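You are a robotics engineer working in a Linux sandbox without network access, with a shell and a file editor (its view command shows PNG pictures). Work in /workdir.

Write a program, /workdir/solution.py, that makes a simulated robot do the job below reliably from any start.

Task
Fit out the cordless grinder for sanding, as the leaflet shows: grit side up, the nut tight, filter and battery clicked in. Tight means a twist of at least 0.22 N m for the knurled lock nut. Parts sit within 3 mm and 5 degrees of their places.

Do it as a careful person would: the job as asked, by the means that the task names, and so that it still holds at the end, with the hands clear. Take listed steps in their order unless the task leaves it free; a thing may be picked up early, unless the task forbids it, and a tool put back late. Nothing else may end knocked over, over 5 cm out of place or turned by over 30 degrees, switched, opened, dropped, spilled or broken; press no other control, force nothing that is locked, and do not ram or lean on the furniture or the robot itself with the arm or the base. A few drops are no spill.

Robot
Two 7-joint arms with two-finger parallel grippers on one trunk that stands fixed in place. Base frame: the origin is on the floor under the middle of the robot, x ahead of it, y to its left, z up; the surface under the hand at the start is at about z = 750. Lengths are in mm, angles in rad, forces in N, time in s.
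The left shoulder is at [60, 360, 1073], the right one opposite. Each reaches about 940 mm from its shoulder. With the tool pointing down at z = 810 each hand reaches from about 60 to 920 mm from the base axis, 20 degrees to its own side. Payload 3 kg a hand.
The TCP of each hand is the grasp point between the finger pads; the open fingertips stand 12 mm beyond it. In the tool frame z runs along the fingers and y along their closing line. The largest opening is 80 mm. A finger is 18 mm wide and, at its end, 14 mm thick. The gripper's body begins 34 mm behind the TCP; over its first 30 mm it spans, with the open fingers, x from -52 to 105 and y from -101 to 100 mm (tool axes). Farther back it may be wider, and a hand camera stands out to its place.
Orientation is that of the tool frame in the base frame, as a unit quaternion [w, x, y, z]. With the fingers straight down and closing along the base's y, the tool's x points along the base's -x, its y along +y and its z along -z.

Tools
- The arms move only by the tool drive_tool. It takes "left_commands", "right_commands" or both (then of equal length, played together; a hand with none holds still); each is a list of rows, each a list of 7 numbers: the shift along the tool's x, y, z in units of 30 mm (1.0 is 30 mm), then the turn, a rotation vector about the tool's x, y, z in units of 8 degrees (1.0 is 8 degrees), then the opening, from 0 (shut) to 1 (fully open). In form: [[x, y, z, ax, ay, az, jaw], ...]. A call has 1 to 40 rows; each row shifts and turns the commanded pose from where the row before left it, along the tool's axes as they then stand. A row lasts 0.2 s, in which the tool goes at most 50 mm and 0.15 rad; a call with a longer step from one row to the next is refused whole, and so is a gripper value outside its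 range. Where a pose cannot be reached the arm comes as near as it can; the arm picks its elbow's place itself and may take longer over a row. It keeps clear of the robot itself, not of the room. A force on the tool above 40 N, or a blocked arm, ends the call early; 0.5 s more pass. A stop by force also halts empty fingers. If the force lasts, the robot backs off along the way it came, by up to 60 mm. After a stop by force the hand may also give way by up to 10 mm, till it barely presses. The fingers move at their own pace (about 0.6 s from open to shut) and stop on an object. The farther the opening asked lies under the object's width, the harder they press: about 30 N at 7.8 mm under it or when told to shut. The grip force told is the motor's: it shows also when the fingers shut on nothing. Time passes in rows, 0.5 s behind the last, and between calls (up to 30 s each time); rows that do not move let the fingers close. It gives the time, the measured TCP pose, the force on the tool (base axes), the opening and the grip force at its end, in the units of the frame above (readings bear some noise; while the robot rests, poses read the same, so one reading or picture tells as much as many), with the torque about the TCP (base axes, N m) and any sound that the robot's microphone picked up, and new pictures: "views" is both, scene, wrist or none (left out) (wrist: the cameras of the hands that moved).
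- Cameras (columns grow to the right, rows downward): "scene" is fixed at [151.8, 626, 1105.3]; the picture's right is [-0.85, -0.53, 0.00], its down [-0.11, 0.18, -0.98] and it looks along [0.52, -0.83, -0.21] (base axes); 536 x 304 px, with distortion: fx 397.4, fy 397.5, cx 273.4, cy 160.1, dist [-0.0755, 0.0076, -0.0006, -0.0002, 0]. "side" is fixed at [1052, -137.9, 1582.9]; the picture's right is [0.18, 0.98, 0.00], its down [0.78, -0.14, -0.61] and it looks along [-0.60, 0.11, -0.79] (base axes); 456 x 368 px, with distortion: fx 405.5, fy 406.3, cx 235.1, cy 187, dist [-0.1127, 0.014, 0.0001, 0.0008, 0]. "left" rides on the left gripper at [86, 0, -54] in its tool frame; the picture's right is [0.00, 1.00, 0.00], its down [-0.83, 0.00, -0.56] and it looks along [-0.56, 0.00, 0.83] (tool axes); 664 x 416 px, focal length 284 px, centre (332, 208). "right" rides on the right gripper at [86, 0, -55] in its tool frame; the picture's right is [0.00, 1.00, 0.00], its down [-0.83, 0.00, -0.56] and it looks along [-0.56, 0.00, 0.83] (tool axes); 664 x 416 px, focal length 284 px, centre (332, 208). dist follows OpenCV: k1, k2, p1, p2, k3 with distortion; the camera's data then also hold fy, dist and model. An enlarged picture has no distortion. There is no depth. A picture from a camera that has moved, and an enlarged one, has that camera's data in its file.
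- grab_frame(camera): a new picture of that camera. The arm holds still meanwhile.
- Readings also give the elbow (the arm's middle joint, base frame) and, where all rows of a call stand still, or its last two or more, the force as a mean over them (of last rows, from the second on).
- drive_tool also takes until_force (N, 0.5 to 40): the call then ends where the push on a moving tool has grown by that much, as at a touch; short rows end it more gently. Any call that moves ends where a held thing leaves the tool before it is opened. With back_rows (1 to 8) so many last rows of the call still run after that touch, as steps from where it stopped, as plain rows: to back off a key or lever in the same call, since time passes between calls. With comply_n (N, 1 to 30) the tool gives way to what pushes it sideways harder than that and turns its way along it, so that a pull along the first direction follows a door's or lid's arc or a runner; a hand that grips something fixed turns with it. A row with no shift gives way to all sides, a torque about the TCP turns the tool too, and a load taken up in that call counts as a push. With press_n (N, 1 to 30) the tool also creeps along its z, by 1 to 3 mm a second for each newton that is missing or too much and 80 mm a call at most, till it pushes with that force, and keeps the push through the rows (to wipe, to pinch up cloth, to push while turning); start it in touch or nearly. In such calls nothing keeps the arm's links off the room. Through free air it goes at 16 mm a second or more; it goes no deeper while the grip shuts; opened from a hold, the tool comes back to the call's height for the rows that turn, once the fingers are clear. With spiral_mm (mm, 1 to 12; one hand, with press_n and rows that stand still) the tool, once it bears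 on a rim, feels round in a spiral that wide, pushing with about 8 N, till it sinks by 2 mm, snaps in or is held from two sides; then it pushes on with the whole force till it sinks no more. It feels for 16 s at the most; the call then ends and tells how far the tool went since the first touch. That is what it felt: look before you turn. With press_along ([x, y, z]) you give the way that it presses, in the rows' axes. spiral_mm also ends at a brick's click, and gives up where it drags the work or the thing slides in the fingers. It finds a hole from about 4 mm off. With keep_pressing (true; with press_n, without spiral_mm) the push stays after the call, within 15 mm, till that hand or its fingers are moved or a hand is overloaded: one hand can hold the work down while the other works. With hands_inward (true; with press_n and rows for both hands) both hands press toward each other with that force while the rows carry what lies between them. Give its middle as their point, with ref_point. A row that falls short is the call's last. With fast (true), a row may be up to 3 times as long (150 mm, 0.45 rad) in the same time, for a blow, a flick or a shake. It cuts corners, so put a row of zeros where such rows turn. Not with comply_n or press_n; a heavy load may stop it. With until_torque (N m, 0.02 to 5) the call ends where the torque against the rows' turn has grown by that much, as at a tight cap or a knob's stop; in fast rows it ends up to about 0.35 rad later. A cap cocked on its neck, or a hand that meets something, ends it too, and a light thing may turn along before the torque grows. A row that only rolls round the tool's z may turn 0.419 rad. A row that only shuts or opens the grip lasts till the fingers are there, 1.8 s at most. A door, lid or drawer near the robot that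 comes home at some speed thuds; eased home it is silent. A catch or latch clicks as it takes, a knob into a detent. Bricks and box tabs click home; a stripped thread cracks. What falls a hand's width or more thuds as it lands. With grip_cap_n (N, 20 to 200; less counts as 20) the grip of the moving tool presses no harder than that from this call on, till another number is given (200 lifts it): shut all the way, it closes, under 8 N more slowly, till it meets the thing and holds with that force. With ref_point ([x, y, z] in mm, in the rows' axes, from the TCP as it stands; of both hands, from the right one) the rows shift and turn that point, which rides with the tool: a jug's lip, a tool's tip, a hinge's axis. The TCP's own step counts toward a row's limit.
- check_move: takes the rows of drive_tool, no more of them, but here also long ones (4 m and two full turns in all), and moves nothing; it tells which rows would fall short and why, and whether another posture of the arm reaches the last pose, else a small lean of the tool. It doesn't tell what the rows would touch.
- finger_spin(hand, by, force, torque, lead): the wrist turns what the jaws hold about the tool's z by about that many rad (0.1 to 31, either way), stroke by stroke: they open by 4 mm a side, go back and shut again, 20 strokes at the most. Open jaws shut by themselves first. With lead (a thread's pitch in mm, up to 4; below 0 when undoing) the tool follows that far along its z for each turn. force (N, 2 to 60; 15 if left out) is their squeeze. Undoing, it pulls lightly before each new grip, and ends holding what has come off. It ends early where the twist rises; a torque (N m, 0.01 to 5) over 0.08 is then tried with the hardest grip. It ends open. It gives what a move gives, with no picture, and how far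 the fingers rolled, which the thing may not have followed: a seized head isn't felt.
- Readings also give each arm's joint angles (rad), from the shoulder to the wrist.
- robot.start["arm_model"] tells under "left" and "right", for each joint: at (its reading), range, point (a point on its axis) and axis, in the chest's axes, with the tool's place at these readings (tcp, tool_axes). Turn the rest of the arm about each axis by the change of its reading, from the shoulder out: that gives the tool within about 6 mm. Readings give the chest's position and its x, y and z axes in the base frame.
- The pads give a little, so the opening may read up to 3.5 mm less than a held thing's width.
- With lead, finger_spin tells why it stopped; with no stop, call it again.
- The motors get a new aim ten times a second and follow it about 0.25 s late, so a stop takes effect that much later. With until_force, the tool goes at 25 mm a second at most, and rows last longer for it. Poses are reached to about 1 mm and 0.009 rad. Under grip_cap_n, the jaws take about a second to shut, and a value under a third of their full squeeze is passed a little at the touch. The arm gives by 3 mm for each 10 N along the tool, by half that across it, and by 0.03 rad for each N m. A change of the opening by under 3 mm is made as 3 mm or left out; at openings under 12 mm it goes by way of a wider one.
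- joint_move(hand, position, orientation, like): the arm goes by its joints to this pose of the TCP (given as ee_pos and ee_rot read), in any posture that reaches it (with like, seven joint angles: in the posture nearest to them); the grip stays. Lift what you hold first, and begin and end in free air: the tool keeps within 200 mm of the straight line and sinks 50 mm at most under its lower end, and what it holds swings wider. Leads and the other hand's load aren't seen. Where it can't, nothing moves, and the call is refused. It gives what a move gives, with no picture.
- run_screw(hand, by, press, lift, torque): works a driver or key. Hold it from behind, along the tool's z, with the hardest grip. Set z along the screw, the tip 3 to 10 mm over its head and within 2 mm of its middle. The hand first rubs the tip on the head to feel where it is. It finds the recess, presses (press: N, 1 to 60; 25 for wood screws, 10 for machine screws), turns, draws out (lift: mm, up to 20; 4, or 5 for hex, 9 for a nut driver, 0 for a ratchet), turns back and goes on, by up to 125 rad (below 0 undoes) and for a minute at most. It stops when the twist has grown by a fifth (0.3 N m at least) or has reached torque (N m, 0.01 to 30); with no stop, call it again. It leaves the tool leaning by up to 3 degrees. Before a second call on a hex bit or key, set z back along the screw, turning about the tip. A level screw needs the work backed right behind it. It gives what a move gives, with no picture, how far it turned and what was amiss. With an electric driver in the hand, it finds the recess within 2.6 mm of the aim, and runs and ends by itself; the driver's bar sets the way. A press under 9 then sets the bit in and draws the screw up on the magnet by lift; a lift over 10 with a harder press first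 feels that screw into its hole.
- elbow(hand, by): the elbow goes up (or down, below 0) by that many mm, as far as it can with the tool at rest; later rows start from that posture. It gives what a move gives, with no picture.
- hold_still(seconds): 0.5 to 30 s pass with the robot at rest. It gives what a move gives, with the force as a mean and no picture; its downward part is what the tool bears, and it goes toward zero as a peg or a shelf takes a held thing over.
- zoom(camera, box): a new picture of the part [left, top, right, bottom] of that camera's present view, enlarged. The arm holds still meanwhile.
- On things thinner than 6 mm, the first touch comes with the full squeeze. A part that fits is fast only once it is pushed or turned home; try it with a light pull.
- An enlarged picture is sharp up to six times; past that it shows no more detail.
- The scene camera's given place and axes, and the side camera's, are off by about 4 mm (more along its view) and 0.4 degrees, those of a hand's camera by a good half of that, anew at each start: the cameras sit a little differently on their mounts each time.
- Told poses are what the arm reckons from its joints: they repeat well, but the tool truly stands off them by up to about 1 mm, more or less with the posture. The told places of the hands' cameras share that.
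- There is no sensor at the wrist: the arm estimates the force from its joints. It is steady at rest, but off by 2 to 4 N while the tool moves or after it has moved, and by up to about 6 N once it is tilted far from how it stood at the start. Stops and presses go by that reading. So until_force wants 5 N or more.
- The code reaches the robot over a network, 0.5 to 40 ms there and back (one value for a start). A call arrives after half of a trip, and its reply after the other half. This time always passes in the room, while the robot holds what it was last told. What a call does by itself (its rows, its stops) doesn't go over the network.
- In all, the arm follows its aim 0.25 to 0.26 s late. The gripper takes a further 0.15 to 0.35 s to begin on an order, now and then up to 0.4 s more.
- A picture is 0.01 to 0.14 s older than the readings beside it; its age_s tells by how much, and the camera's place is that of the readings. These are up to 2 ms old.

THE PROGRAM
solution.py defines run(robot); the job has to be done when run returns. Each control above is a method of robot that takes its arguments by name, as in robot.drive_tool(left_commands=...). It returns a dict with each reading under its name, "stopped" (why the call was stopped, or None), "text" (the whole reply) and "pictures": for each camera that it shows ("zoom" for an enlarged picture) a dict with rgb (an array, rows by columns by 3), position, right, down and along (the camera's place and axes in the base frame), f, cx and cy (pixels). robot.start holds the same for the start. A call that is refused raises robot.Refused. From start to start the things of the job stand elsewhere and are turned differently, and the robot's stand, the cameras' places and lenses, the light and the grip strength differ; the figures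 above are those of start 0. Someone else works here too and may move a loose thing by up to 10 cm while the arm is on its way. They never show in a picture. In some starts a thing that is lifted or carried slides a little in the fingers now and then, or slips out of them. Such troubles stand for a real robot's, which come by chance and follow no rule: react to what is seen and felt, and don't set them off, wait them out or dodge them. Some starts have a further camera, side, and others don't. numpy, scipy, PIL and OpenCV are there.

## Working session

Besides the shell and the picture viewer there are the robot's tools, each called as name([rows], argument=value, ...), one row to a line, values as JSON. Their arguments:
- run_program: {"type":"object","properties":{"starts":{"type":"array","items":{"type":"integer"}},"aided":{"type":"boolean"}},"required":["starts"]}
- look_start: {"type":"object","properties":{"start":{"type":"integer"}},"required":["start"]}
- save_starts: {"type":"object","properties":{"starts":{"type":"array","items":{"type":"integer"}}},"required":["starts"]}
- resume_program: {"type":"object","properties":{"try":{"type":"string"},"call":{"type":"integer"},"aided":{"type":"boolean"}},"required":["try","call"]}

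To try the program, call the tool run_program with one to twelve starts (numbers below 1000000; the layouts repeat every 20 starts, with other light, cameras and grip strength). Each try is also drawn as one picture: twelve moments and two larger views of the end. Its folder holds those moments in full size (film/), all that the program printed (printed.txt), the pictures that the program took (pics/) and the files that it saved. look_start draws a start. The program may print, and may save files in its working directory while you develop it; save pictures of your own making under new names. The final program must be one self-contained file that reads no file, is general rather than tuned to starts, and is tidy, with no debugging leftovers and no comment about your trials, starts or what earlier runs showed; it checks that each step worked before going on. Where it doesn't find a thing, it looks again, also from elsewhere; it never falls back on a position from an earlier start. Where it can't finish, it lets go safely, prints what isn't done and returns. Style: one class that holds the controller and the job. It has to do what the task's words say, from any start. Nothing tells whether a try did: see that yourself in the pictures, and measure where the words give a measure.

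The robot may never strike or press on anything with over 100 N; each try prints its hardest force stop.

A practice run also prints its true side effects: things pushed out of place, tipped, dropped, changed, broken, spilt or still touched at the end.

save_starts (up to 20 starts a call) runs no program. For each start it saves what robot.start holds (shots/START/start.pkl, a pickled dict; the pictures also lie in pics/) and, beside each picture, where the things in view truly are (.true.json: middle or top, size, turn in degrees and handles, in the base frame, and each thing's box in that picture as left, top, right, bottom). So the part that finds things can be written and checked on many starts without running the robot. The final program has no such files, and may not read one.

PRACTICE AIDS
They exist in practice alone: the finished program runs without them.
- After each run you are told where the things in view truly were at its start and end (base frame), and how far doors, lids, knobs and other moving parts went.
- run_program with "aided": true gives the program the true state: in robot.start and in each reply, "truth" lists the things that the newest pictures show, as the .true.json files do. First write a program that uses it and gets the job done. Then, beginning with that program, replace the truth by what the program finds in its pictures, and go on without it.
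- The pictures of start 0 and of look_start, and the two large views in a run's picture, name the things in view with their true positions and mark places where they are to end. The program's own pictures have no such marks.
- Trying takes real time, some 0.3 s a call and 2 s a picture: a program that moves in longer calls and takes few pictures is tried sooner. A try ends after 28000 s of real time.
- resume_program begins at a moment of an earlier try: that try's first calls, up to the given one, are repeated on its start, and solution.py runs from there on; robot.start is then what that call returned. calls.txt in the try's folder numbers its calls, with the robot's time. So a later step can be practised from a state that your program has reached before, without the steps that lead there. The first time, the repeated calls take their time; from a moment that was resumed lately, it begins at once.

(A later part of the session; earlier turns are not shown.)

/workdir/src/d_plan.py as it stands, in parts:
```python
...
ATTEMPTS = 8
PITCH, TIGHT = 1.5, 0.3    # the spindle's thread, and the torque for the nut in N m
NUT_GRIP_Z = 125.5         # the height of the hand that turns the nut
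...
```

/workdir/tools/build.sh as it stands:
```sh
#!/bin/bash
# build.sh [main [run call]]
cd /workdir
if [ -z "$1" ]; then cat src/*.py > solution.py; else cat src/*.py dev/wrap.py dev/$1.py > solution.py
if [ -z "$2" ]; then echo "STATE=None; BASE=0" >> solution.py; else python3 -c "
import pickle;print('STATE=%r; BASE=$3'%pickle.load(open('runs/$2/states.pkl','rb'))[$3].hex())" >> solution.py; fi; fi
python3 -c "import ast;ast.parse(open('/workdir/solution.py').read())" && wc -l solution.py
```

```bash
cd /workdir && sed -n 1460,1892p solution.py
```

```text
        skin = apply(self.places[part.name], part.skin)
        if skin[:, 2].min() > -5:
            floor, goals = BOARD, EDGE_PLACES if part.by_rim else SPARE_PLACES
        elif part.by_rim:
            return None
        else:
            floor, goals = BENCH_TOP, BENCH_PLACES
        others = [(thing, inverse(self.kit) @ pose) for thing, pose in self.obstacles(but=part)]
        shifts = drags(skin, np.array(goals), floor, others)[:6]
        touches = list(self.touches(part)) if shifts else []
        for shift in shifts if touches else ():
            for touch in touches:
                touch.shift = 0 * X
                for step in np.linspace(0 * X, shift, int(np.linalg.norm(shift) / 6) + 2):
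                    if not is_free(touch.hand, self.kit @ frame(step) @ touch.tool):
                        break
                    touch.shift = step
                touch.merit = np.linalg.norm(touch.shift) - touch.cost
            if best(touches).merit > 12:
                return best(touches)
        return None

    def drag(self, part):
        """Slide a part to where it is easier to grip; tell whether there was a way to."""
        plan = self.approach(part, self.plan_drag)
        if plan:
            if not self.nudge(-12 * Z, until_force=6)["stopped"]:
                raise RuntimeError(f"the fingers do not feel the {part.name}")
            start, axes = self.tool, self.kit[:3, :3]
            self.drive(frame(axes @ plan.shift) @ start, step=4, until_force=24,
                       press_n=9, press_along=(-start[2, :3]).tolist())
            self.places[part.name] = frame((self.tool - start)[:3, 3] @ axes * (1, 1, 0)) @ self.places[part.name]
            self.go(frame(15 * Z) @ self.tool, step=5)
            self.back_off()
            self.find(part)
        return bool(plan)

    def blocks(self, other, part):
        """Whether a part could be gripped if the other one were gone."""
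        place = self.places.pop(other.name)
        plan = self.plan_rim(part) if part.by_rim else self.plan_move(part)
        self.places[other.name] = place
        return bool(plan)

    def make_room(self, part):
        """Do one thing toward getting a good grip on a part: move it, move a neighbour, or slide it."""
        spot, neighbours = self.places[part.name][:3, 3], self.neighbours(part, NEIGHBOURLY)
        if not (self.move_aside(part)
                or any(self.blocks(other, part) and self.move_aside(other, spot) for other in neighbours)
                or self.drag(part) or any(self.move_aside(other, spot) for other in neighbours)):
            raise RuntimeError(f"there is no room to grip the {part.name}")

    def fetch(self, part):
        """Take a part in a grip that serves for fitting it, and give the seat to go to."""
        planner, take = (self.plan_rim, self.take_by_rim) if part.by_rim else (self.plan_fitting, self.take)
        for _ in range(6):
            plan = self.approach(part, planner)
            if plan:
                take(part, plan)
                return plan.target
            self.make_room(part)
        raise RuntimeError(f"no grip serves for fitting the {part.name}")

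    def off_post(self, part, hand, side, flip):
        """The flattest way to tip a part up on its post from one side: grips with open fingers, then shut ones.

        The thin disc binds on the post's pin if it is pushed, so the fingers draw back a little as they rise.
        """
        place, path = self.kit @ self.levelled(part) @ side, []
        for lift in range(0, 21, 5):
            depths = [RIM_DEPTH] if lift else [RIM_DEPTH, RIM_DEPTH - 1]
            for slope, depth in itertools.product(range(40, 73, 4), depths):
                grip = rim_grip(part, lift, slope, 3, depth)
                grip.pose[0, 3] -= lift / 10 * (part is DISC)
                tool = place @ grip.pose @ flip
                if (strain(hand, tool) < np.inf and self.body_room(hand, tool) > 6
                        and (lift or self.finger_room(tool, grip.width + 6, part) > 2)):
                    path.append(grip)
                    break
            else:
                return None
        return Record(path=path, off=[rim_grip(part, lift, slope) for lift in np.linspace(24, slope, 5)],
                      depth=RIM_DEPTH, merit=-slope / 4 - self.effort(hand, tool))

    def off_rest(self, part, hand, side, flip):
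        """The deepest and straightest way to take a part that leans or juts out, and to raise it about its far edge.

        Fingers that shut askew squeeze the disc out, and jam a steep part against the board.
        Where there is a stop behind the part, they first push it there and tip it up till it lies along them.
        """
        place, others = self.kit @ self.places[part.name] @ side, self.things(but=part)
        stops = [frame(way * X) for way in range(12)
                 if room(apply(place, [(RIM_RADIUS + way + 1, 0, part.underside + 3)]), others, 0) < 0]
        steepest = 72 if stops else 16 if place[2, 0] < -0.4 else 48 if part is DISC else 64
        choices = itertools.product((13, 10, 7), range(0, steepest + 1, 8))
        for depth, slope in sorted(choices, key=lambda choice: choice[1] - 6 * choice[0]):
            grip = rim_grip(part, 0, slope, 2, depth)
            tool = place @ grip.pose @ flip
            if strain(hand, tool) == np.inf or self.finger_room(tool, grip.width + 6) <= 1:
                continue
            path, off = [grip], [rim_grip(part, a, slope, 0, depth, RIM_RADIUS) for a in np.linspace(0, slope, 7)[1:]]
            for lift in range(0, slope - 7, 4) if stops else ():
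                step = rim_grip(part, lift, slope, 2 + lift / 8, depth, RIM_RADIUS)
                off = [Record(pose=stops[0] @ step.pose, width=step.width)]
                path += off
            way = [(tool @ frame(-STAND_OFF * Z), grip.width + 6)]
            way += [(place @ step.pose @ flip, step.width) for step in [grip] + path[1::4] + off[::-2]]
            if self.finger_room(place @ path[-1].pose @ flip, 0, part) > -2 and all(
                    strain(hand, pose) < np.inf and self.body_room(hand, pose, part) > 5
                    and self.finger_room(pose, width, part) > 1 for pose, width in way):
                return Record(path=path, off=off, depth=depth, merit=depth - slope / 6 - self.effort(hand, tool))
        return None

    def plan_rim(self, part):
        """The easiest hand and sides from which to take a flat part by its rim and bring it to its seat, or None."""
        plans, over = [], 0 if self.places[part.name][2, 2] > 0 else 180
        face = about((part.underside + part.thickness / 2) * Z, turn(X, over))
        for hand, roll in itertools.product(SIDES, (0, 180)):
            seats, flip = [], turn(Z, roll + over)
            for seat in (part.seat @ turn(Z, yaw) for yaw in range(25, 156, 10)):
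                tool = self.kit @ frame(6 * Z) @ seat @ rim_grip(part, 0, 0).pose @ turn(Z, roll)
                free = min(self.body_room(hand, tool, part), 9)
                if free - strain(hand, tool) > -8:
                    seats.append(Record(pose=seat, merit=free - self.effort(hand, tool)))
            for side in (turn(Z, yaw) @ face for yaw in range(-175, 180, 10) if seats):
                plan = (self.off_post if self.is_on_post(part) else self.off_rest)(part, hand, side, flip)
                if plan:
                    for grip in plan.path + plan.off:
                        grip.pose = side @ grip.pose @ flip
                    plan.merit += best(seats).merit + max(self.plan_watch(OTHER[hand]).merit, -20)
                    plans.append(Record(hand=hand, roll=roll, grip=plan.path[0], opening=plan.path[0].width + 6,
                                        target=best(seats).pose, **vars(plan)))
        return best(plans) if plans else None

    def take_by_rim(self, part, plan):
        """With one finger under a flat part's rim, close on that and lift the part."""
        place = self.kit @ self.levelled(part)
        for grip in plan.path:
            self.jaw[self.hand] = grip.width
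            self.drive(*3 * [place @ grip.pose], step=3, turn_step=2)
        self.grip(0)
        self.drive(*(place @ grip.pose for grip in plan.off), step=2, until_force=22)
        self.go(frame(30 * Z) @ self.tool, step=5, until_force=22)
        if self.opening < part.thickness / 5:
            raise self.mishap(place @ plan.grip.pose, f"the fingers did not get hold of the {part.name}")
        del self.places[part.name]
        wedged = min((rim_grip(part, 0, skew, 0, plan.depth) for skew in range(45)),
                     key=lambda grip: abs(grip.width - self.opening))
        self.held = Record(part=part, hand=self.hand, pose=inverse(wedged.pose @ turn(Z, plan.roll)),
                           width=self.opening, target=plan.target)
        self.sight_held()

    # ------------------------------------------------------------ fitting

    def height_over(self, seat):
        return (self.held_place() - seat)[2, 3]

    def lower(self, part, seat, home):
        """Lower the held part till it is at most home over its seat; where it stands on a rim, try beside that."""
        clear = part.entry + 4
        self.travel(self.carrying(seat, clear + (14 if part.period == 0 else 28)))
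        self.sight_kit(self.sight_held())
        for offset in FEELERS:
            self.line_up(seat, clear)
            aimed = frame(offset) @ seat
            self.go(self.carrying(aimed, clear - 1))
            self.drive(self.carrying(aimed, -0.5), step=1, until_force=7)
            self.sight_held()
            if self.height_over(seat) < home:
                return
            self.go(frame((clear - self.height_over(seat) + 2) * Z) @ self.tool, step=5)
        raise RuntimeError(f"the {part.name} does not go onto its seat")

    def slide_on(self, part):
        """Fit a part that lies loosely on its seat."""
        self.lower(part, self.fetch(part), 2)
        self.release()

    def fit_guard(self, part):
        """The guard overhangs its ring: drawn back against the collar, it binds there and stays level."""
        self.lower(part, self.fetch(part), 2)
        self.nudge(3 * Y, until_force=7)
        self.release()

    def prop_guard(self):
        """Raise the tipped guard's wall with the left hand's fingertips, and keep it up."""
        tipped, level = (frame(apply(pose, GUARD_BACK)) @ PROP for pose in (self.places[GUARD.name], GUARD.seat))
        self.use("left")
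        self.jaw[self.hand] = 0
        self.travel(self.kit @ frame((0, 8, 40)) @ tipped)
        self.sight_kit()
        self.go(self.kit @ frame(6 * Y) @ tipped, step=10)
        self.nudge(-9 * Y, until_force=5)
        self.nudge((level - tipped)[:3, 3] - 1.5 * Y, until_force=7)

    def level_guard(self, tilt):
        """Grip the tipped guard's ring from the front, draw it down and bind it against the collar again."""
        way = np.vstack([apply(frame(-back * Y) @ RING_GRIP, HAND_SKIN) for back in (0, 30, 60)])
        for part in self.loose_parts():
            if room(way, [(part, self.places[part.name])]) < 3 and not self.move_aside(part, -100 * Y):
                raise RuntimeError(f"the {part.name} lies in the way to the guard")
        self.use("right")
        if tilt > 7.5:
            self.prop_guard()
        self.hand, self.jaw["right"] = "right", 58
        self.travel(self.kit @ frame(-60 * Y) @ RING_GRIP)
        self.sight_kit()
        self.go(self.kit @ frame(-12 * Y) @ RING_GRIP, step=8)
        self.drive(self.kit @ RING_GRIP, step=2, until_force=7)
        if gap(self.tool, self.kit @ RING_GRIP)[0] < 3:
            self.grip(42)
        if tilt > 7.5:
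            self.hand = "left"
            self.go(self.kit @ frame(10 * Y) @ inverse(self.kit) @ self.tool, step=3)
            self.use("right")
        self.nudge((0, -0.5, -5), until_force=12)
        self.nudge(6 * Y, until_force=12)
        self.grip(58)
        self.go(self.tool @ frame(-12 * Z), self.kit @ frame(-60 * Y) @ RING_GRIP, step=6)

    def plan_watch(self, hand):
        """The easiest pose from which a hand's camera looks nearly straight down on the spindle."""
        options = []
        for lean, yaw in itertools.product((12, 18, 24), (80, 50, 20, -10)):
            pose = aim(apply(self.kit, SPINDLE_TOP * Z), 270, lean, -yaw * SIDES[hand])
            options.append(Record(pose=pose, merit=yaw / 20 - lean / 2 - self.effort(hand, pose)))
        return best(options)

    def watch_spindle(self):
        """Let the other hand's camera look down on the spindle, if it can get there."""
        plan = self.plan_watch(self.other)
        if plan.merit > -np.inf:
            self.hand = self.other
            self.jaw[self.hand] = 80
            self.travel(plan.pose)
            self.sight_kit()
            self.sight_spindle(self.picture(apply(self.kit, SPINDLE.skin)))
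            self.hand, self.watch = self.other, self.kit

    def settle(self, pose, height=0):
        """Nudge the hand till the held part stands closely over a pose."""
        for _ in range(8):
            self.go(self.carrying(pose, height), step=4, turn_step=3)
            if np.linalg.norm((self.held_place() - pose)[:2, 3]) < 0.35:
                return

    def lay_on(self, part):
        """Bring the pad or the disc down over the spindle and draw the fingers off its rim."""
        seat = self.held.target if self.held else self.fetch(part)
        for slant in np.arange(0, 12, 0.5):
            pose = frame(RIM_RADIUS * np.sin(np.radians(slant)) * Z) @ seat @ frame(slant / 30 * X) @ turn(Y, slant)
            fingers = apply(pose @ inverse(self.held.pose), finger_skin(self.opening + 2))
            if part is PAD or fingers[np.hypot(*fingers.T[:2]) < RIM_RADIUS + 1, 2].min() > seat[2, 3]:
                break
        over = SPINDLE_TOP - pose[2, 3] + 3
        self.use(self.held.hand)
        self.travel(self.carrying(frame(-65 * seat[:3, 0]) @ pose, over + 12))
        self.watch_spindle()
        self.travel(self.carrying(pose, over + 12))
        self.sight_spindle(self.picture(apply(self.kit, SPINDLE.skin)), (1.5, 1.5, 1.5))
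        for offset in FEELERS:
            aimed = frame(offset) @ pose
            for _ in range(2):
                self.sight_held()
                self.settle(aimed, over)
            for height in (max(over - 8, 0), 0 if slant else 2):
                self.drive(self.carrying(aimed, height), step=1, until_force=7)
                self.sight_held()
            if self.height_over(pose) < min(over - 5, 8):
                break
            self.go(frame((over + 4 - self.height_over(pose)) * Z) @ self.tool, step=4)
        else:
            raise RuntimeError(f"the {part.name} does not go over the spindle")
        self.places[part.name], self.held, self.watch = seat, None, None
        self.grip(self.opening + 4)
        self.go(frame(-30 * (self.kit @ seat)[:3, 0]) @ self.tool, step=3)
        self.hand = self.other

    def spin(self, by):
        """Turn the nut on by so many rad, and tell whether it has become tight."""
        stopped = self.call("finger_spin", hand=self.hand, by=by, force=20, torque=TIGHT, lead=PITCH)["stopped"]
        self.jaw[self.hand] = self.opening
        if stopped and "rose to the torque" not in stopped:
            raise RuntimeError(stopped)
        return bool(stopped)

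    def screw_on(self, part):
        """Put the nut on the spindle, unless it is there already, and make it tight.

        The hand sinks with the nut, so it is raised after each turn to keep the fingertips off the disc.
        """
        if np.linalg.norm(self.places[part.name][:2, 3]) > 3:
            self.lower(part, self.fetch(part), 9.9)
            self.nudge(-Z)
            self.places[part.name], self.held = self.held_place(), None
            self.spin(2 * np.pi)
        else:
            self.use("right")
            self.jaw[self.hand] = 50
            self.travel(self.kit @ frame((NUT_GRIP_Z + STAND_OFF) * Z) @ DOWN)
        centre = apply(self.kit, [*self.places[part.name][:2, 3], NUT_GRIP_Z])
        for _ in range(12):
            self.go(frame(centre, fingers_down(self.tool)[:3, :3]), step=5, until_force=12)
            if self.spin(2 * np.pi):
                self.fast.append(part.name)
                return self.back_off()
        raise RuntimeError(f"the {part.name} did not become tight")

    def click_in(self, part):
        """Fit a part that has to be pressed home."""
        seat = self.fetch(part)
        self.sounds = ""
        self.lower(part, seat, 12)
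        for force in (14, 22, 28, 34):
            if "snap" not in self.sounds:
                self.nudge(-24 * Z, until_force=force)
        if "snap" not in self.sounds:
            raise RuntimeError(f"the {part.name} does not click in")
        self.fast.append(part.name)
        self.release()

    # ------------------------------------------------------------ the job

    def inspect(self, part):
        """Measure a part that should be on its seat."""
        seat = part.seat
        poses = [about(GUARD_PIVOT, turn(X, -tilt)) @ seat for tilt in range(0, 15 if part is GUARD else 1, 2)]
        for way in (None, 250, 200, 320):
            if way:
                self.look_at(seat[:3, 3], way)
            views = [self.picture(apply(self.kit @ seat, part.skin))]
            found = best_pose(part, [(self.kit @ pose, grid(3, 1)) for pose in poses], views, self.things(but=part),
                              (2, 2, 2, 3, 3, 3), 1.5)
            if found.merit > (LIKELY if way else SURE):
                self.places[part.name] = inverse(self.kit) @ found.pose
                return
        self.lose(part)
        raise RuntimeError(f"the {part.name} is not on its seat")

    def is_fitted(self, part):
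        place = self.places.get(part.name)
        if place is None or part.name in FASTENED and part.name not in self.fast:
            return False
        way = np.linalg.norm(apply(place, part.middle) - apply(part.seat, part.middle))
        return way < 6 and angle(place[:3, 2], Z) < (20 if part is GUARD else 5)

    def keep_guard_level(self):
        for _ in range(4):
            self.look_at(GUARD.seat[:3, 3], 250)
            self.inspect(GUARD)
            tilt = angle(self.places[GUARD.name][:3, 2], Z)
            if tilt < 3:
                return
            self.level_guard(tilt)
        raise RuntimeError("the guard does not stay level")

    def let_go(self):
        """Put the held part down on a free place of the board or, failing that, on whatever is below it."""
        part, place = self.held.part, self.held_place()
        grip = Record(pose=inverse(self.held.pose), width=self.opening)
        targets = [Record(pose=pose, cost=cost + gap(place, pose)[1] / 120
                          + self.awkwardness(self.hand, self.carrying(pose, 3), grip, part))
                   for pose, cost in self.spare_places(part, place)]
        for target in sorted(targets, key=lambda target: target.cost)[:3]:
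            if self.held and target.cost < np.inf:
                self.attempt(self.set_down, target.pose)
        if self.held:
            self.drive(frame((BENCH_Z + 15 - self.tool[2, 3]) * Z) @ self.tool, step=4, until_force=7)
            self.release()

    def recover(self, keep):
        """Get the hands clear after a failed step, and put down what is held unless it is to be kept."""
        self.watch = None
        for self.hand in self.other, self.hand:
            if not self.loaded and self.finger_room(self.tool, self.opening) < 20:
                self.attempt(self.back_off)
        if self.held:
            self.hand = self.held.hand
            if not (self.attempt(self.sight_held) and keep) and self.held:
                self.let_go()

    def install(self, part, step):
        """Fit a part by a step, and check it; after a failure, find the part again and start over."""
        for attempt in range(ATTEMPTS):
            try:
                if attempt:
                    self.recover(keep=part.by_rim)
                if not self.held and (attempt or part.name in self.lost):
                    self.find(part)
                if not self.is_fitted(part):
                    step(part)
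                self.inspect(part)
                if self.is_fitted(part):
                    return
                raise RuntimeError("it does not sit rightly")
            except RuntimeError as trouble:
                print(f"Fitting the {part.name}: {trouble}.")
        raise RuntimeError(f"the {part.name} could not be fitted")

    def attempt(self, action, *arguments):
        """Run an action whose failure does not end the job, and tell whether it worked."""
        try:
            action(*arguments)
        except RuntimeError as trouble:
            print(f"Trouble: {trouble}.")
            return False
        return True

    def run(self):
        steps = (self.fit_guard, self.slide_on, self.lay_on, self.lay_on, self.screw_on, self.click_in, self.click_in)
        level = False
        if self.attempt(self.set_up):
            self.attempt(self.survey)
            for part, step in zip(PARTS, steps):
                if not self.attempt(self.install, part, step):
                    self.attempt(self.recover, False)
                    break
                self.fitted.append(part.name)
                if part is GUARD or NUT.name in self.fitted:
                    level = self.attempt(self.keep_guard_level)
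                if part.by_rim:
                    self.attempt(self.park, self.hand)
            for hand in self.hand, self.other:
                self.attempt(self.park, hand)
        undone = [part.name for part in PARTS if part.name not in self.fitted or part is GUARD and not level]
        print("Not in place: " + ", ".join(undone) + "." if undone else "The grinder is fitted out.")


def run(robot):
    GrinderJob(robot).run()
```

```bash
cd /workdir && sed -i 's/^PITCH, TIGHT = 1.5, 0.3    #/PITCH, TIGHT = 1.5, 0.35   #/' src/d_plan.py && grep -n "^PITCH" src/d_plan.py && tools/build.sh && tail -c 120 solution.py | cat -A | tail -5 && cp solution.py dev/solution_068.py
```

```text
23:PITCH, TIGHT = 1.5, 0.35   # the spindle's thread, and the torque for the nut in N m
1892 solution.py
$
def run(robot):$
    GrinderJob(robot).run()$
$
$
```

```bash
cd /workdir && python3 - <<'E'
s=open('src/e_job.py').read().rstrip()+"\n"
open('src/e_job.py','w').write(s)
E
tools/build.sh && cp solution.py dev/solution_068.py && md5sum solution.py
```

```text
1890 solution.py
cf0270c43ff4f8af0a0c0a84ef727b2d  solution.py
```

run_program(starts=[400,401,402,403,404,405,406,407,408,409])

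```text
start 400: the program ran to its end; ended at 713 s after 400 calls; force stops 0; side effects: none; picture: runs/068_start400/film.png
truly, at the start (base frame, mm): disc guard middle [710.0, 147.0, 785.0], turned -90.0 degrees; brass inner flange middle [466.0, -22.0, 764.0], turned 73.0 degrees; rubber backing pad middle [715.0, 0.0, 803.0], turned -90.0 degrees; red fibre disc middle [715.0, -135.0, 805.0], turned -90.0 degrees; knurled lock nut middle [642.0, -319.0, 774.0], turned 103.0 degrees; orange dust filter middle [710.0, -285.0, 793.0], turned -90.0 degrees; battery pack middle [576.0, 182.0, 792.0], turned 100.0 degrees; used sanding disc middle [535.0, 405.0, 851.0], turned -90.0 degrees; grinder pad middle [535.0, 405.0, 844.0], turned to 0.0 degrees (shut 0.0, open 360.0); glue spreader middle [575.0, 555.0, 1021.0], turned -65.0 degrees; cordless grinder middle [604.0, -71.0, 833.0], turned -90.0 degrees; flat file middle [605.0, 325.0, 752.0], turned 3.0 degrees; angle grinder middle [656.0, 405.0, 786.0], turned 180.0 degrees; grinder switch middle [633.0, 439.0, 780.0], slid to 0.0 (shut 0.0, open 11.0); laminate chip middle [390.0, -365.0, 751.0], turned -30.0 degrees; cut-off glue bottle middle [575.0, 555.0, 885.0], turned -90.0 degrees
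truly, at the end (base frame, mm): disc guard middle [605.0, -161.0, 857.0], turned -90.0 degrees; brass inner flange middle [606.0, -179.0, 856.0], turned -146.0 degrees; rubber backing pad middle [605.0, -179.0, 868.0], turned 0.0 degrees; red fibre disc middle [604.0, -180.0, 876.0], turned 8.0 degrees; knurled lock nut middle [605.0, -179.0, 882.0], turned 71.0 degrees; orange dust filter middle [605.0, -29.0, 831.0], turned -90.0 degrees; battery pack middle [605.0, 46.0, 822.0], turned -90.0 degrees; glue spreader middle [575.0, 555.0, 1021.0], turned -65.0 degrees; used sanding disc middle [535.0, 405.0, 851.0], turned -90.0 degrees; grinder pad middle [535.0, 405.0, 844.0], turned to 0.0 degrees (shut 0.0, open 360.0); cut-off glue bottle middle [575.0, 555.0, 885.0], turned -90.0 degrees; angle grinder middle [656.0, 405.0, 786.0], turned 180.0 degrees; grinder switch middle [633.0, 439.0, 780.0], slid to 0.0 (shut 0.0, open 11.0); laminate chip middle [390.0, -365.0, 751.0], turned -30.0 degrees
truly, parts that move: grinder pad turns from 0 (shut) to 360 (open) degrees: 0 at the start, 0 to 0 on the way, 0 at the end; grinder switch slides from 0 (shut) to 11 (open) mm: 0 at the start, 0 to 0 on the way, 0 at the end; spindle lock button slides from 0 (shut) to 4 (open) mm: -0 at the start, -0 to -0 on the way, -0 at the end
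Fitting the lock nut: the lock nut is no longer where it was.
The grinder is fitted out.

start 401: the program ran to its end; ended at 426 s after 287 calls; force stops 1, the hardest at 40 N; side effects: none; picture: runs/068_start401/film.png
truly, at the start (base frame, mm): disc guard middle [688.0, 264.0, 770.0], turned 152.0 degrees; brass inner flange middle [449.0, -310.0, 754.0], turned 130.0 degrees; rubber backing pad middle [715.0, 0.0, 803.0], turned -90.0 degrees; red fibre disc middle [715.0, -135.0, 805.0], turned -90.0 degrees; knurled lock nut middle [692.0, -223.0, 774.0], turned 76.0 degrees; orange dust filter middle [710.0, -285.0, 793.0], turned -90.0 degrees; battery pack middle [572.0, 237.0, 787.0], turned 90.0 degrees; used sanding disc middle [535.0, 405.0, 851.0], turned -90.0 degrees; grinder pad middle [535.0, 405.0, 844.0], turned to 0.0 degrees (shut 0.0, open 360.0); cordless grinder middle [604.0, -71.0, 833.0], turned -90.0 degrees; glue spreader middle [575.0, 555.0, 1021.0], turned -65.0 degrees; flat file middle [605.0, 325.0, 752.0], turned 3.0 degrees; angle grinder middle [656.0, 405.0, 786.0], turned 180.0 degrees; cut-off glue bottle middle [575.0, 555.0, 885.0], turned -90.0 degrees; laminate chip middle [390.0, -365.0, 751.0], turned -30.0 degrees; grinder kit board middle [720.0, -85.0, 785.0], turned -90.0 degrees
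truly, at the end (base frame, mm): disc guard middle [607.0, -170.0, 857.0], turned -90.0 degrees; brass inner flange middle [607.0, -188.0, 856.0], turned 129.0 degrees; rubber backing pad middle [607.0, -188.0, 868.0], turned 2.0 degrees; red fibre disc middle [659.0, 281.0, 751.0], turned -144.0 degrees; knurled lock nut middle [694.0, -232.0, 774.0], turned 76.0 degrees; orange dust filter middle [711.0, -294.0, 793.0], turned -90.0 degrees; battery pack middle [516.0, 91.0, 792.0], turned -165.0 degrees; glue spreader middle [575.0, 555.0, 1021.0], turned -65.0 degrees; used sanding disc middle [535.0, 405.0, 851.0], turned -90.0 degrees; grinder pad middle [535.0, 405.0, 844.0], turned to 0.0 degrees (shut 0.0, open 360.0); cut-off glue bottle middle [575.0, 555.0, 885.0], turned -90.0 degrees; angle grinder middle [656.0, 405.0, 786.0], turned 180.0 degrees; laminate chip middle [390.0, -365.0, 751.0], turned -30.0 degrees
truly, parts that move: grinder pad turns from 0 (shut) to 360 (open) degrees: 0 at the start, 0 to 0 on the way, 0 at the end
Fitting the fibre disc: the fingers did not get hold of the fibre disc.
Fitting the fibre disc: the fingers did not get hold of the fibre disc.
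Fitting the fibre disc: the fingers did not get hold of the fibre disc.
Fitting the fibre disc: there is no room to grip the fibre disc.
Fitting the fibre disc: there is no room to grip the fibre disc.
Fitting the fibre disc: there is no room to grip the fibre disc.
Fitting the fibre disc: there is no room to grip the fibre disc.
Fitting the fibre disc: there is no room to grip the fibre disc.
Trouble: the fibre disc could not be fitted.
Not in place: fibre disc, lock nut, filter, battery.

start 402: the program ran to its end; ended at 680 s after 352 calls; force stops 0; side effects: none; picture: runs/068_start402/film.png
truly, at the start (base frame, mm): disc guard middle [710.0, 297.0, 785.0], turned -90.0 degrees; brass inner flange middle [521.0, -192.0, 772.0], turned 108.0 degrees; rubber backing pad middle [715.0, 150.0, 803.0], turned -90.0 degrees; red fibre disc middle [715.0, 15.0, 805.0], turned -90.0 degrees; knurled lock nut middle [630.0, -136.0, 774.0], turned 57.0 degrees; orange dust filter middle [710.0, -135.0, 793.0], turned -90.0 degrees; battery pack middle [647.0, 402.0, 784.0], turned 90.0 degrees; used sanding disc middle [535.0, 555.0, 851.0], turned -90.0 degrees; grinder pad middle [535.0, 555.0, 844.0], turned to 0.0 degrees (shut 0.0, open 360.0); cordless grinder middle [604.0, 79.0, 833.0], turned -90.0 degrees; glue spreader middle [575.0, 705.0, 1021.0], turned -65.0 degrees; laminate chip middle [390.0, -215.0, 751.0], turned -30.0 degrees; flat file middle [605.0, 475.0, 752.0], turned 3.0 degrees; angle grinder middle [656.0, 555.0, 786.0], turned -180.0 degrees; grinder switch middle [633.0, 589.0, 780.0], slid to 0.0 (shut 0.0, open 11.0); cut-off glue bottle middle [575.0, 705.0, 885.0], turned -90.0 degrees
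truly, at the end (base frame, mm): disc guard middle [605.0, -11.0, 857.0], turned -89.0 degrees; brass inner flange middle [606.0, -30.0, 856.0], turned 112.0 degrees; rubber backing pad middle [606.0, -29.0, 868.0], turned 1.0 degrees; red fibre disc middle [604.0, -30.0, 876.0], turned 37.0 degrees; knurled lock nut middle [605.0, -29.0, 882.0], turned -113.0 degrees; orange dust filter middle [605.0, 121.0, 831.0], turned -90.0 degrees; battery pack middle [605.0, 196.0, 822.0], turned -90.0 degrees; used sanding disc middle [535.0, 555.0, 851.0], turned -90.0 degrees; grinder pad middle [535.0, 555.0, 844.0], turned to 0.0 degrees (shut 0.0, open 360.0); glue spreader middle [575.0, 705.0, 1021.0], turned -65.0 degrees
truly, parts that move: grinder pad turns from 0 (shut) to 360 (open) degrees: 0 at the start, 0 to 0 on the way, 0 at the end; grinder switch slides from 0 (shut) to 11 (open) mm: 0 at the start, 0 to 0 on the way, 0 at the end
The grinder is fitted out.

start 403: the program ran to its end; ended at 750 s after 341 calls; force stops 0; side effects: none; picture: runs/068_start403/film.png
truly, at the start (base frame, mm): disc guard middle [726.0, 376.0, 785.0], turned -165.0 degrees; brass inner flange middle [555.0, 207.0, 772.0], turned 3.0 degrees; rubber backing pad middle [765.0, 200.0, 803.0], turned -90.0 degrees; red fibre disc middle [765.0, 65.0, 805.0], turned -90.0 degrees; knurled lock nut middle [688.0, -88.0, 774.0], turned -112.0 degrees; orange dust filter middle [760.0, -85.0, 792.0], turned -90.0 degrees; battery pack middle [615.0, 347.0, 806.0], turned -90.0 degrees; used sanding disc middle [585.0, 605.0, 851.0], turned -90.0 degrees; grinder pad middle [585.0, 605.0, 844.0], turned to 0.0 degrees (shut 0.0, open 360.0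); cordless grinder middle [654.0, 129.0, 833.0], turned -90.0 degrees; flat file middle [655.0, 525.0, 752.0], turned 3.0 degrees; glue spreader middle [625.0, 755.0, 1021.0], turned -65.0 degrees
truly, at the end (base frame, mm): disc guard middle [654.0, 37.0, 857.0], turned -90.0 degrees; brass inner flange middle [654.0, 20.0, 856.0], turned 5.0 degrees; rubber backing pad middle [654.0, 20.0, 868.0], turned 0.0 degrees; red fibre disc middle [653.0, 19.0, 876.0], turned 32.0 degrees; knurled lock nut middle [654.0, 19.0, 882.0], turned -117.0 degrees; orange dust filter middle [655.0, 169.0, 831.0], turned -90.0 degrees; battery pack middle [655.0, 244.0, 822.0], turned -90.0 degrees; used sanding disc middle [585.0, 605.0, 851.0], turned -90.0 degrees; grinder pad middle [585.0, 605.0, 844.0], turned to 0.0 degrees (shut 0.0, open 360.0); glue spreader middle [625.0, 755.0, 1021.0], turned -65.0 degrees
truly, parts that move: grinder pad turns from 0 (shut) to 360 (open) degrees: 0 at the start, 0 to 0 on the way, 0 at the end
Fitting the battery: the battery is no longer where it was.
The grinder is fitted out.

start 404: the program ran to its end; ended at 794 s after 423 calls; force stops 1, the hardest at 40 N; side effects: none; picture: runs/068_start404/film.png
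truly, at the start (base frame, mm): disc guard middle [710.0, 147.0, 785.0], turned -90.0 degrees; brass inner flange middle [539.0, -24.0, 772.0], turned 80.0 degrees; rubber backing pad middle [715.0, 0.0, 803.0], turned -90.0 degrees; red fibre disc middle [715.0, -135.0, 805.0], turned -90.0 degrees; knurled lock nut middle [676.0, -211.0, 774.0], turned 2.0 degrees; orange dust filter middle [710.0, -285.0, 793.0], turned -90.0 degrees; battery pack middle [595.0, 251.0, 774.0], turned 80.0 degrees; glue spreader middle [575.0, 555.0, 1021.0], turned -65.0 degrees; used sanding disc middle [535.0, 405.0, 851.0], turned -90.0 degrees; cordless grinder middle [604.0, -71.0, 833.0], turned -90.0 degrees; grinder pad middle [535.0, 405.0, 844.0], turned to 0.0 degrees (shut 0.0, open 360.0); grinder leaflet middle [866.0, -85.0, 901.0], turned -90.0 degrees; grinder kit board middle [720.0, -85.0, 785.0], turned -90.0 degrees; cut-off glue bottle middle [575.0, 555.0, 885.0], turned -90.0 degrees; angle grinder middle [656.0, 405.0, 786.0], turned 180.0 degrees; flat file middle [605.0, 325.0, 752.0], turned 3.0 degrees
truly, at the end (base frame, mm): disc guard middle [605.0, -164.0, 857.0], turned -91.0 degrees; brass inner flange middle [605.0, -182.0, 856.0], turned 55.0 degrees; rubber backing pad middle [605.0, -182.0, 868.0], turned 1.0 degrees; red fibre disc middle [604.0, -182.0, 876.0], turned 11.0 degrees; knurled lock nut middle [604.0, -182.0, 882.0], turned -7.0 degrees; orange dust filter middle [517.0, -24.0, 790.0], turned 39.0 degrees; battery pack middle [595.0, 251.0, 774.0], turned 80.0 degrees; glue spreader middle [575.0, 555.0, 1021.0], turned -65.0 degrees; used sanding disc middle [535.0, 405.0, 851.0], turned -90.0 degrees; grinder pad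 middle [535.0, 405.0, 844.0], turned to 0.0 degrees (shut 0.0, open 360.0); cut-off glue bottle middle [575.0, 555.0, 885.0], turned -90.0 degrees; laminate chip middle [475.0, 485.0, 751.0], turned -65.0 degrees; angle grinder middle [656.0, 405.0, 786.0], turned 180.0 degrees; grinder switch middle [633.0, 439.0, 780.0], slid to 0.0 (shut 0.0, open 11.0); laminate chip middle [390.0, -365.0, 751.0], turned -30.0 degrees
truly, parts that move: grinder pad turns from 0 (shut) to 360 (open) degrees: 0 at the start, 0 to 0 on the way, 0 at the end; grinder switch slides from 0 (shut) to 11 (open) mm: 0 at the start, 0 to 0 on the way, 0 at the end; spindle lock button slides from 0 (shut) to 4 (open) mm: -0 at the start, -0 to -0 on the way, -0 at the end
Fitting the filter: the filter slipped out of the fingers.
Fitting the filter: there is no room to grip the filter.
Fitting the filter: there is no room to grip the filter.
Fitting the filter: there is no room to grip the filter.
Fitting the filter: there is no room to grip the filter.
Fitting the filter: there is no room to grip the filter.
Fitting the filter: there is no room to grip the filter.
Fitting the filter: there is no room to grip the filter.
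Trouble: the filter could not be fitted.
Not in place: filter, battery.

start 405: the program ran to its end; ended at 880 s after 416 calls; force stops 0; side effects: none; picture: runs/068_start405/film.png
truly, at the start (base frame, mm): disc guard middle [686.0, 362.0, 768.0], turned 64.0 degrees; brass inner flange middle [499.0, -138.0, 754.0], turned 157.0 degrees; rubber backing pad middle [765.0, 100.0, 803.0], turned -90.0 degrees; red fibre disc middle [765.0, -35.0, 805.0], turned -90.0 degrees; knurled lock nut middle [682.0, -175.0, 774.0], turned -51.0 degrees; orange dust filter middle [760.0, -185.0, 793.0], turned -90.0 degrees; battery pack middle [615.0, 247.0, 806.0], turned -90.0 degrees; used sanding disc middle [585.0, 505.0, 851.0], turned -90.0 degrees; grinder pad middle [585.0, 505.0, 844.0], turned to 0.0 degrees (shut 0.0, open 360.0); glue spreader middle [625.0, 655.0, 1021.0], turned -65.0 degrees; cordless grinder middle [654.0, 29.0, 833.0], turned -90.0 degrees; flat file middle [655.0, 425.0, 752.0], turned 3.0 degrees; cut-off glue bottle middle [625.0, 655.0, 885.0], turned -90.0 degrees; angle grinder middle [706.0, 505.0, 786.0], turned 180.0 degrees; laminate chip middle [440.0, -265.0, 751.0], turned -30.0 degrees; grinder switch middle [683.0, 539.0, 780.0], slid to 0.0 (shut 0.0, open 11.0)
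truly, at the end (base frame, mm): disc guard middle [654.0, -62.0, 857.0], turned -91.0 degrees; brass inner flange middle [655.0, -79.0, 856.0], turned 157.0 degrees; rubber backing pad middle [654.0, -80.0, 868.0], turned 3.0 degrees; red fibre disc middle [653.0, -80.0, 876.0], turned 19.0 degrees; knurled lock nut middle [654.0, -80.0, 882.0], turned -176.0 degrees; orange dust filter middle [655.0, 70.0, 831.0], turned -90.0 degrees; battery pack middle [655.0, 145.0, 822.0], turned -90.0 degrees; used sanding disc middle [585.0, 505.0, 851.0], turned -90.0 degrees; glue spreader middle [625.0, 655.0, 1021.0], turned -65.0 degrees; grinder pad middle [585.0, 505.0, 844.0], turned to 0.0 degrees (shut 0.0, open 360.0); cut-off glue bottle middle [625.0, 655.0, 885.0], turned -90.0 degrees
truly, parts that move: grinder pad turns from 0 (shut) to 360 (open) degrees: 0 at the start, 0 to 0 on the way, 0 at the end; grinder switch slides from 0 (shut) to 11 (open) mm: 0 at the start, 0 to 0 on the way, 0 at the end
The grinder is fitted out.

start 406: the program ran to its end; ended at 776 s after 420 calls; force stops 0; side effects: none; picture: runs/068_start406/film.png
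truly, at the start (base frame, mm): disc guard middle [692.0, 247.0, 771.0], turned -5.0 degrees; brass inner flange middle [537.0, 38.0, 772.0], turned -94.0 degrees; rubber backing pad middle [715.0, 0.0, 803.0], turned -90.0 degrees; red fibre disc middle [715.0, -135.0, 805.0], turned -90.0 degrees; knurled lock nut middle [676.0, -225.0, 774.0], turned 58.0 degrees; orange dust filter middle [710.0, -285.0, 793.0], turned -90.0 degrees; battery pack middle [600.0, 277.0, 778.0], turned 93.0 degrees; used sanding disc middle [535.0, 405.0, 851.0], turned -90.0 degrees; grinder pad middle [535.0, 405.0, 844.0], turned to 0.0 degrees (shut 0.0, open 360.0); cordless grinder middle [604.0, -71.0, 833.0], turned -90.0 degrees; glue spreader middle [575.0, 555.0, 1021.0], turned -65.0 degrees; flat file middle [605.0, 325.0, 752.0], turned 3.0 degrees; angle grinder middle [656.0, 405.0, 786.0], turned 180.0 degrees; grinder switch middle [633.0, 439.0, 780.0], slid to 0.0 (shut 0.0, open 11.0); cut-off glue bottle middle [575.0, 555.0, 885.0], turned -90.0 degrees; laminate chip middle [390.0, -365.0, 751.0], turned -30.0 degrees
truly, at the end (base frame, mm): disc guard middle [605.0, -163.0, 857.0], turned -91.0 degrees; brass inner flange middle [605.0, -181.0, 856.0], turned -100.0 degrees; rubber backing pad middle [606.0, -181.0, 868.0], turned -1.0 degrees; red fibre disc middle [605.0, -181.0, 876.0], turned 8.0 degrees; knurled lock nut middle [605.0, -181.0, 882.0], turned -103.0 degrees; orange dust filter middle [605.0, -31.0, 831.0], turned -90.0 degrees; battery pack middle [605.0, 44.0, 822.0], turned -89.0 degrees; glue spreader middle [575.0, 555.0, 1021.0], turned -65.0 degrees; used sanding disc middle [535.0, 405.0, 851.0], turned -90.0 degrees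; grinder pad middle [535.0, 405.0, 844.0], turned to 0.0 degrees (shut 0.0, open 360.0); cut-off glue bottle middle [575.0, 555.0, 885.0], turned -90.0 degrees; angle grinder middle [656.0, 405.0, 786.0], turned 180.0 degrees; grinder switch middle [633.0, 439.0, 780.0], slid to 0.0 (shut 0.0, open 11.0); laminate chip middle [390.0, -365.0, 751.0], turned -30.0 degrees
truly, parts that move: grinder pad turns from 0 (shut) to 360 (open) degrees: 0 at the start, 0 to 0 on the way, 0 at the end; grinder switch slides from 0 (shut) to 11 (open) mm: 0 at the start, 0 to 0 on the way, 0 at the end
The grinder is fitted out.

start 407: the program ran to its end; ended at 697 s after 369 calls; force stops 0; side effects: none; picture: runs/068_start407/film.png
truly, at the start (base frame, mm): disc guard middle [710.0, 147.0, 785.0], turned -90.0 degrees; brass inner flange middle [443.0, -348.0, 754.0], turned 110.0 degrees; rubber backing pad middle [715.0, 0.0, 803.0], turned -90.0 degrees; red fibre disc middle [715.0, -135.0, 805.0], turned -90.0 degrees; knurled lock nut middle [718.0, -228.0, 774.0], turned -110.0 degrees; orange dust filter middle [710.0, -285.0, 792.0], turned -90.0 degrees; battery pack middle [594.0, 197.0, 792.0], turned 107.0 degrees; used sanding disc middle [535.0, 405.0, 851.0], turned -90.0 degrees; grinder pad middle [535.0, 405.0, 844.0], turned to 0.0 degrees (shut 0.0, open 360.0); cordless grinder middle [604.0, -71.0, 833.0], turned -90.0 degrees; glue spreader middle [575.0, 555.0, 1021.0], turned -65.0 degrees; flat file middle [605.0, 325.0, 752.0], turned 3.0 degrees; laminate chip middle [390.0, -365.0, 751.0], turned -30.0 degrees; angle grinder middle [656.0, 405.0, 786.0], turned 180.0 degrees; cut-off glue bottle middle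 [575.0, 555.0, 885.0], turned -90.0 degrees; grinder kit board middle [720.0, -85.0, 785.0], turned -90.0 degrees
truly, at the end (base frame, mm): disc guard middle [605.0, -161.0, 857.0], turned -90.0 degrees; brass inner flange middle [606.0, -179.0, 856.0], turned 112.0 degrees; rubber backing pad middle [606.0, -179.0, 868.0], turned 0.0 degrees; red fibre disc middle [604.0, -180.0, 876.0], turned 10.0 degrees; knurled lock nut middle [605.0, -179.0, 882.0], turned -34.0 degrees; orange dust filter middle [605.0, -29.0, 831.0], turned -90.0 degrees; battery pack middle [605.0, 46.0, 822.0], turned -90.0 degrees; glue spreader middle [575.0, 555.0, 1021.0], turned -65.0 degrees; used sanding disc middle [535.0, 405.0, 851.0], turned -90.0 degrees; grinder pad middle [535.0, 405.0, 844.0], turned to 0.0 degrees (shut 0.0, open 360.0); cut-off glue bottle middle [575.0, 555.0, 885.0], turned -90.0 degrees; angle grinder middle [656.0, 405.0, 786.0], turned 180.0 degrees; laminate chip middle [390.0, -365.0, 751.0], turned -30.0 degrees
truly, parts that move: grinder pad turns from 0 (shut) to 360 (open) degrees: 0 at the start, 0 to 0 on the way, 0 at the end
Fitting the lock nut: the filter is no longer where it was.
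Trouble: the filter slipped out of the fingers.
Fitting the filter: stopped in row 1 (right hand): the held thing left the tool; the commanded pose is now the measured one.
The grinder is fitted out.

start 408: the program ran to its end; ended at 885 s after 448 calls; force stops 0; side effects: none; picture: runs/068_start408/film.png
truly, at the start (base frame, mm): disc guard middle [710.0, 297.0, 785.0], turned -90.0 degrees; brass inner flange middle [441.0, 147.0, 754.0], turned -27.0 degrees; rubber backing pad middle [715.0, 150.0, 803.0], turned -90.0 degrees; red fibre disc middle [715.0, 15.0, 805.0], turned -90.0 degrees; knurled lock nut middle [571.0, -99.0, 774.0], turned -23.0 degrees; orange dust filter middle [710.0, -135.0, 793.0], turned -90.0 degrees; battery pack middle [652.0, 405.0, 783.0], turned 60.0 degrees; used sanding disc middle [535.0, 555.0, 851.0], turned -90.0 degrees; grinder pad middle [535.0, 555.0, 844.0], turned to 0.0 degrees (shut 0.0, open 360.0); glue spreader middle [575.0, 705.0, 1021.0], turned -65.0 degrees; cordless grinder middle [604.0, 79.0, 833.0], turned -90.0 degrees; flat file middle [605.0, 475.0, 752.0], turned 3.0 degrees; laminate chip middle [390.0, -215.0, 751.0], turned -30.0 degrees; angle grinder middle [656.0, 555.0, 786.0], turned -180.0 degrees; grinder switch middle [633.0, 589.0, 780.0], slid to 0.0 (shut 0.0, open 11.0); cut-off glue bottle middle [575.0, 705.0, 885.0], turned -90.0 degrees
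truly, at the end (base frame, mm): disc guard middle [605.0, -12.0, 857.0], turned -90.0 degrees; brass inner flange middle [605.0, -30.0, 856.0], turned -40.0 degrees; rubber backing pad middle [605.0, -30.0, 868.0], turned 1.0 degrees; red fibre disc middle [604.0, -30.0, 876.0], turned 38.0 degrees; knurled lock nut middle [605.0, -30.0, 882.0], turned -65.0 degrees; orange dust filter middle [605.0, 120.0, 831.0], turned -90.0 degrees; battery pack middle [605.0, 195.0, 822.0], turned -90.0 degrees; used sanding disc middle [535.0, 555.0, 851.0], turned -90.0 degrees; grinder pad middle [535.0, 555.0, 844.0], turned to 0.0 degrees (shut 0.0, open 360.0); glue spreader middle [575.0, 705.0, 1021.0], turned -65.0 degrees
truly, parts that move: grinder pad turns from 0 (shut) to 360 (open) degrees: 0 at the start, 0 to 0 on the way, 0 at the end; grinder switch slides from 0 (shut) to 11 (open) mm: 0 at the start, 0 to 0 on the way, 0 at the end
Fitting the flange: the flange slipped out of the fingers.
Fitting the lock nut: the lock nut slipped out of the fingers.
The grinder is fitted out.

start 409: the program ran to its end; ended at 757 s after 404 calls; force stops 0; side effects: none; picture: runs/068_start409/film.png
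truly, at the start (base frame, mm): disc guard middle [663.0, 296.0, 785.0], turned -180.0 degrees; brass inner flange middle [443.0, -10.0, 754.0], turned 172.0 degrees; rubber backing pad middle [715.0, 100.0, 803.0], turned -90.0 degrees; red fibre disc middle [715.0, -35.0, 805.0], turned -90.0 degrees; knurled lock nut middle [636.0, -158.0, 774.0], turned 147.0 degrees; orange dust filter middle [710.0, -185.0, 792.0], turned -90.0 degrees; battery pack middle [565.0, 269.0, 792.0], turned -141.0 degrees; used sanding disc middle [535.0, 505.0, 851.0], turned -90.0 degrees; grinder pad middle [535.0, 505.0, 844.0], turned to 0.0 degrees (shut 0.0, open 360.0); glue spreader middle [575.0, 655.0, 1021.0], turned -65.0 degrees; cordless grinder middle [604.0, 29.0, 833.0], turned -90.0 degrees; laminate chip middle [390.0, -265.0, 751.0], turned -30.0 degrees; cut-off glue bottle middle [575.0, 655.0, 885.0], turned -90.0 degrees; flat file middle [605.0, 425.0, 752.0], turned 3.0 degrees; angle grinder middle [656.0, 505.0, 786.0], turned -180.0 degrees
truly, at the end (base frame, mm): disc guard middle [605.0, -61.0, 857.0], turned -90.0 degrees; brass inner flange middle [606.0, -79.0, 856.0], turned 171.0 degrees; rubber backing pad middle [606.0, -79.0, 868.0], turned 0.0 degrees; red fibre disc middle [604.0, -80.0, 876.0], turned 37.0 degrees; knurled lock nut middle [605.0, -79.0, 882.0], turned 16.0 degrees; orange dust filter middle [605.0, 71.0, 831.0], turned -90.0 degrees; battery pack middle [605.0, 146.0, 822.0], turned -90.0 degrees; glue spreader middle [575.0, 655.0, 1021.0], turned -65.0 degrees; used sanding disc middle [535.0, 505.0, 851.0], turned -90.0 degrees; grinder pad middle [535.0, 505.0, 844.0], turned to 0.0 degrees (shut 0.0, open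 360.0); cut-off glue bottle middle [575.0, 655.0, 885.0], turned -90.0 degrees
truly, parts that move: grinder pad turns from 0 (shut) to 360 (open) degrees: 0 at the start, 0 to 0 on the way, 0 at the end
Fitting the guard: the guard slipped out of the fingers.
Fitting the guard: the guard is no longer where it was.
The grinder is fitted out.
```

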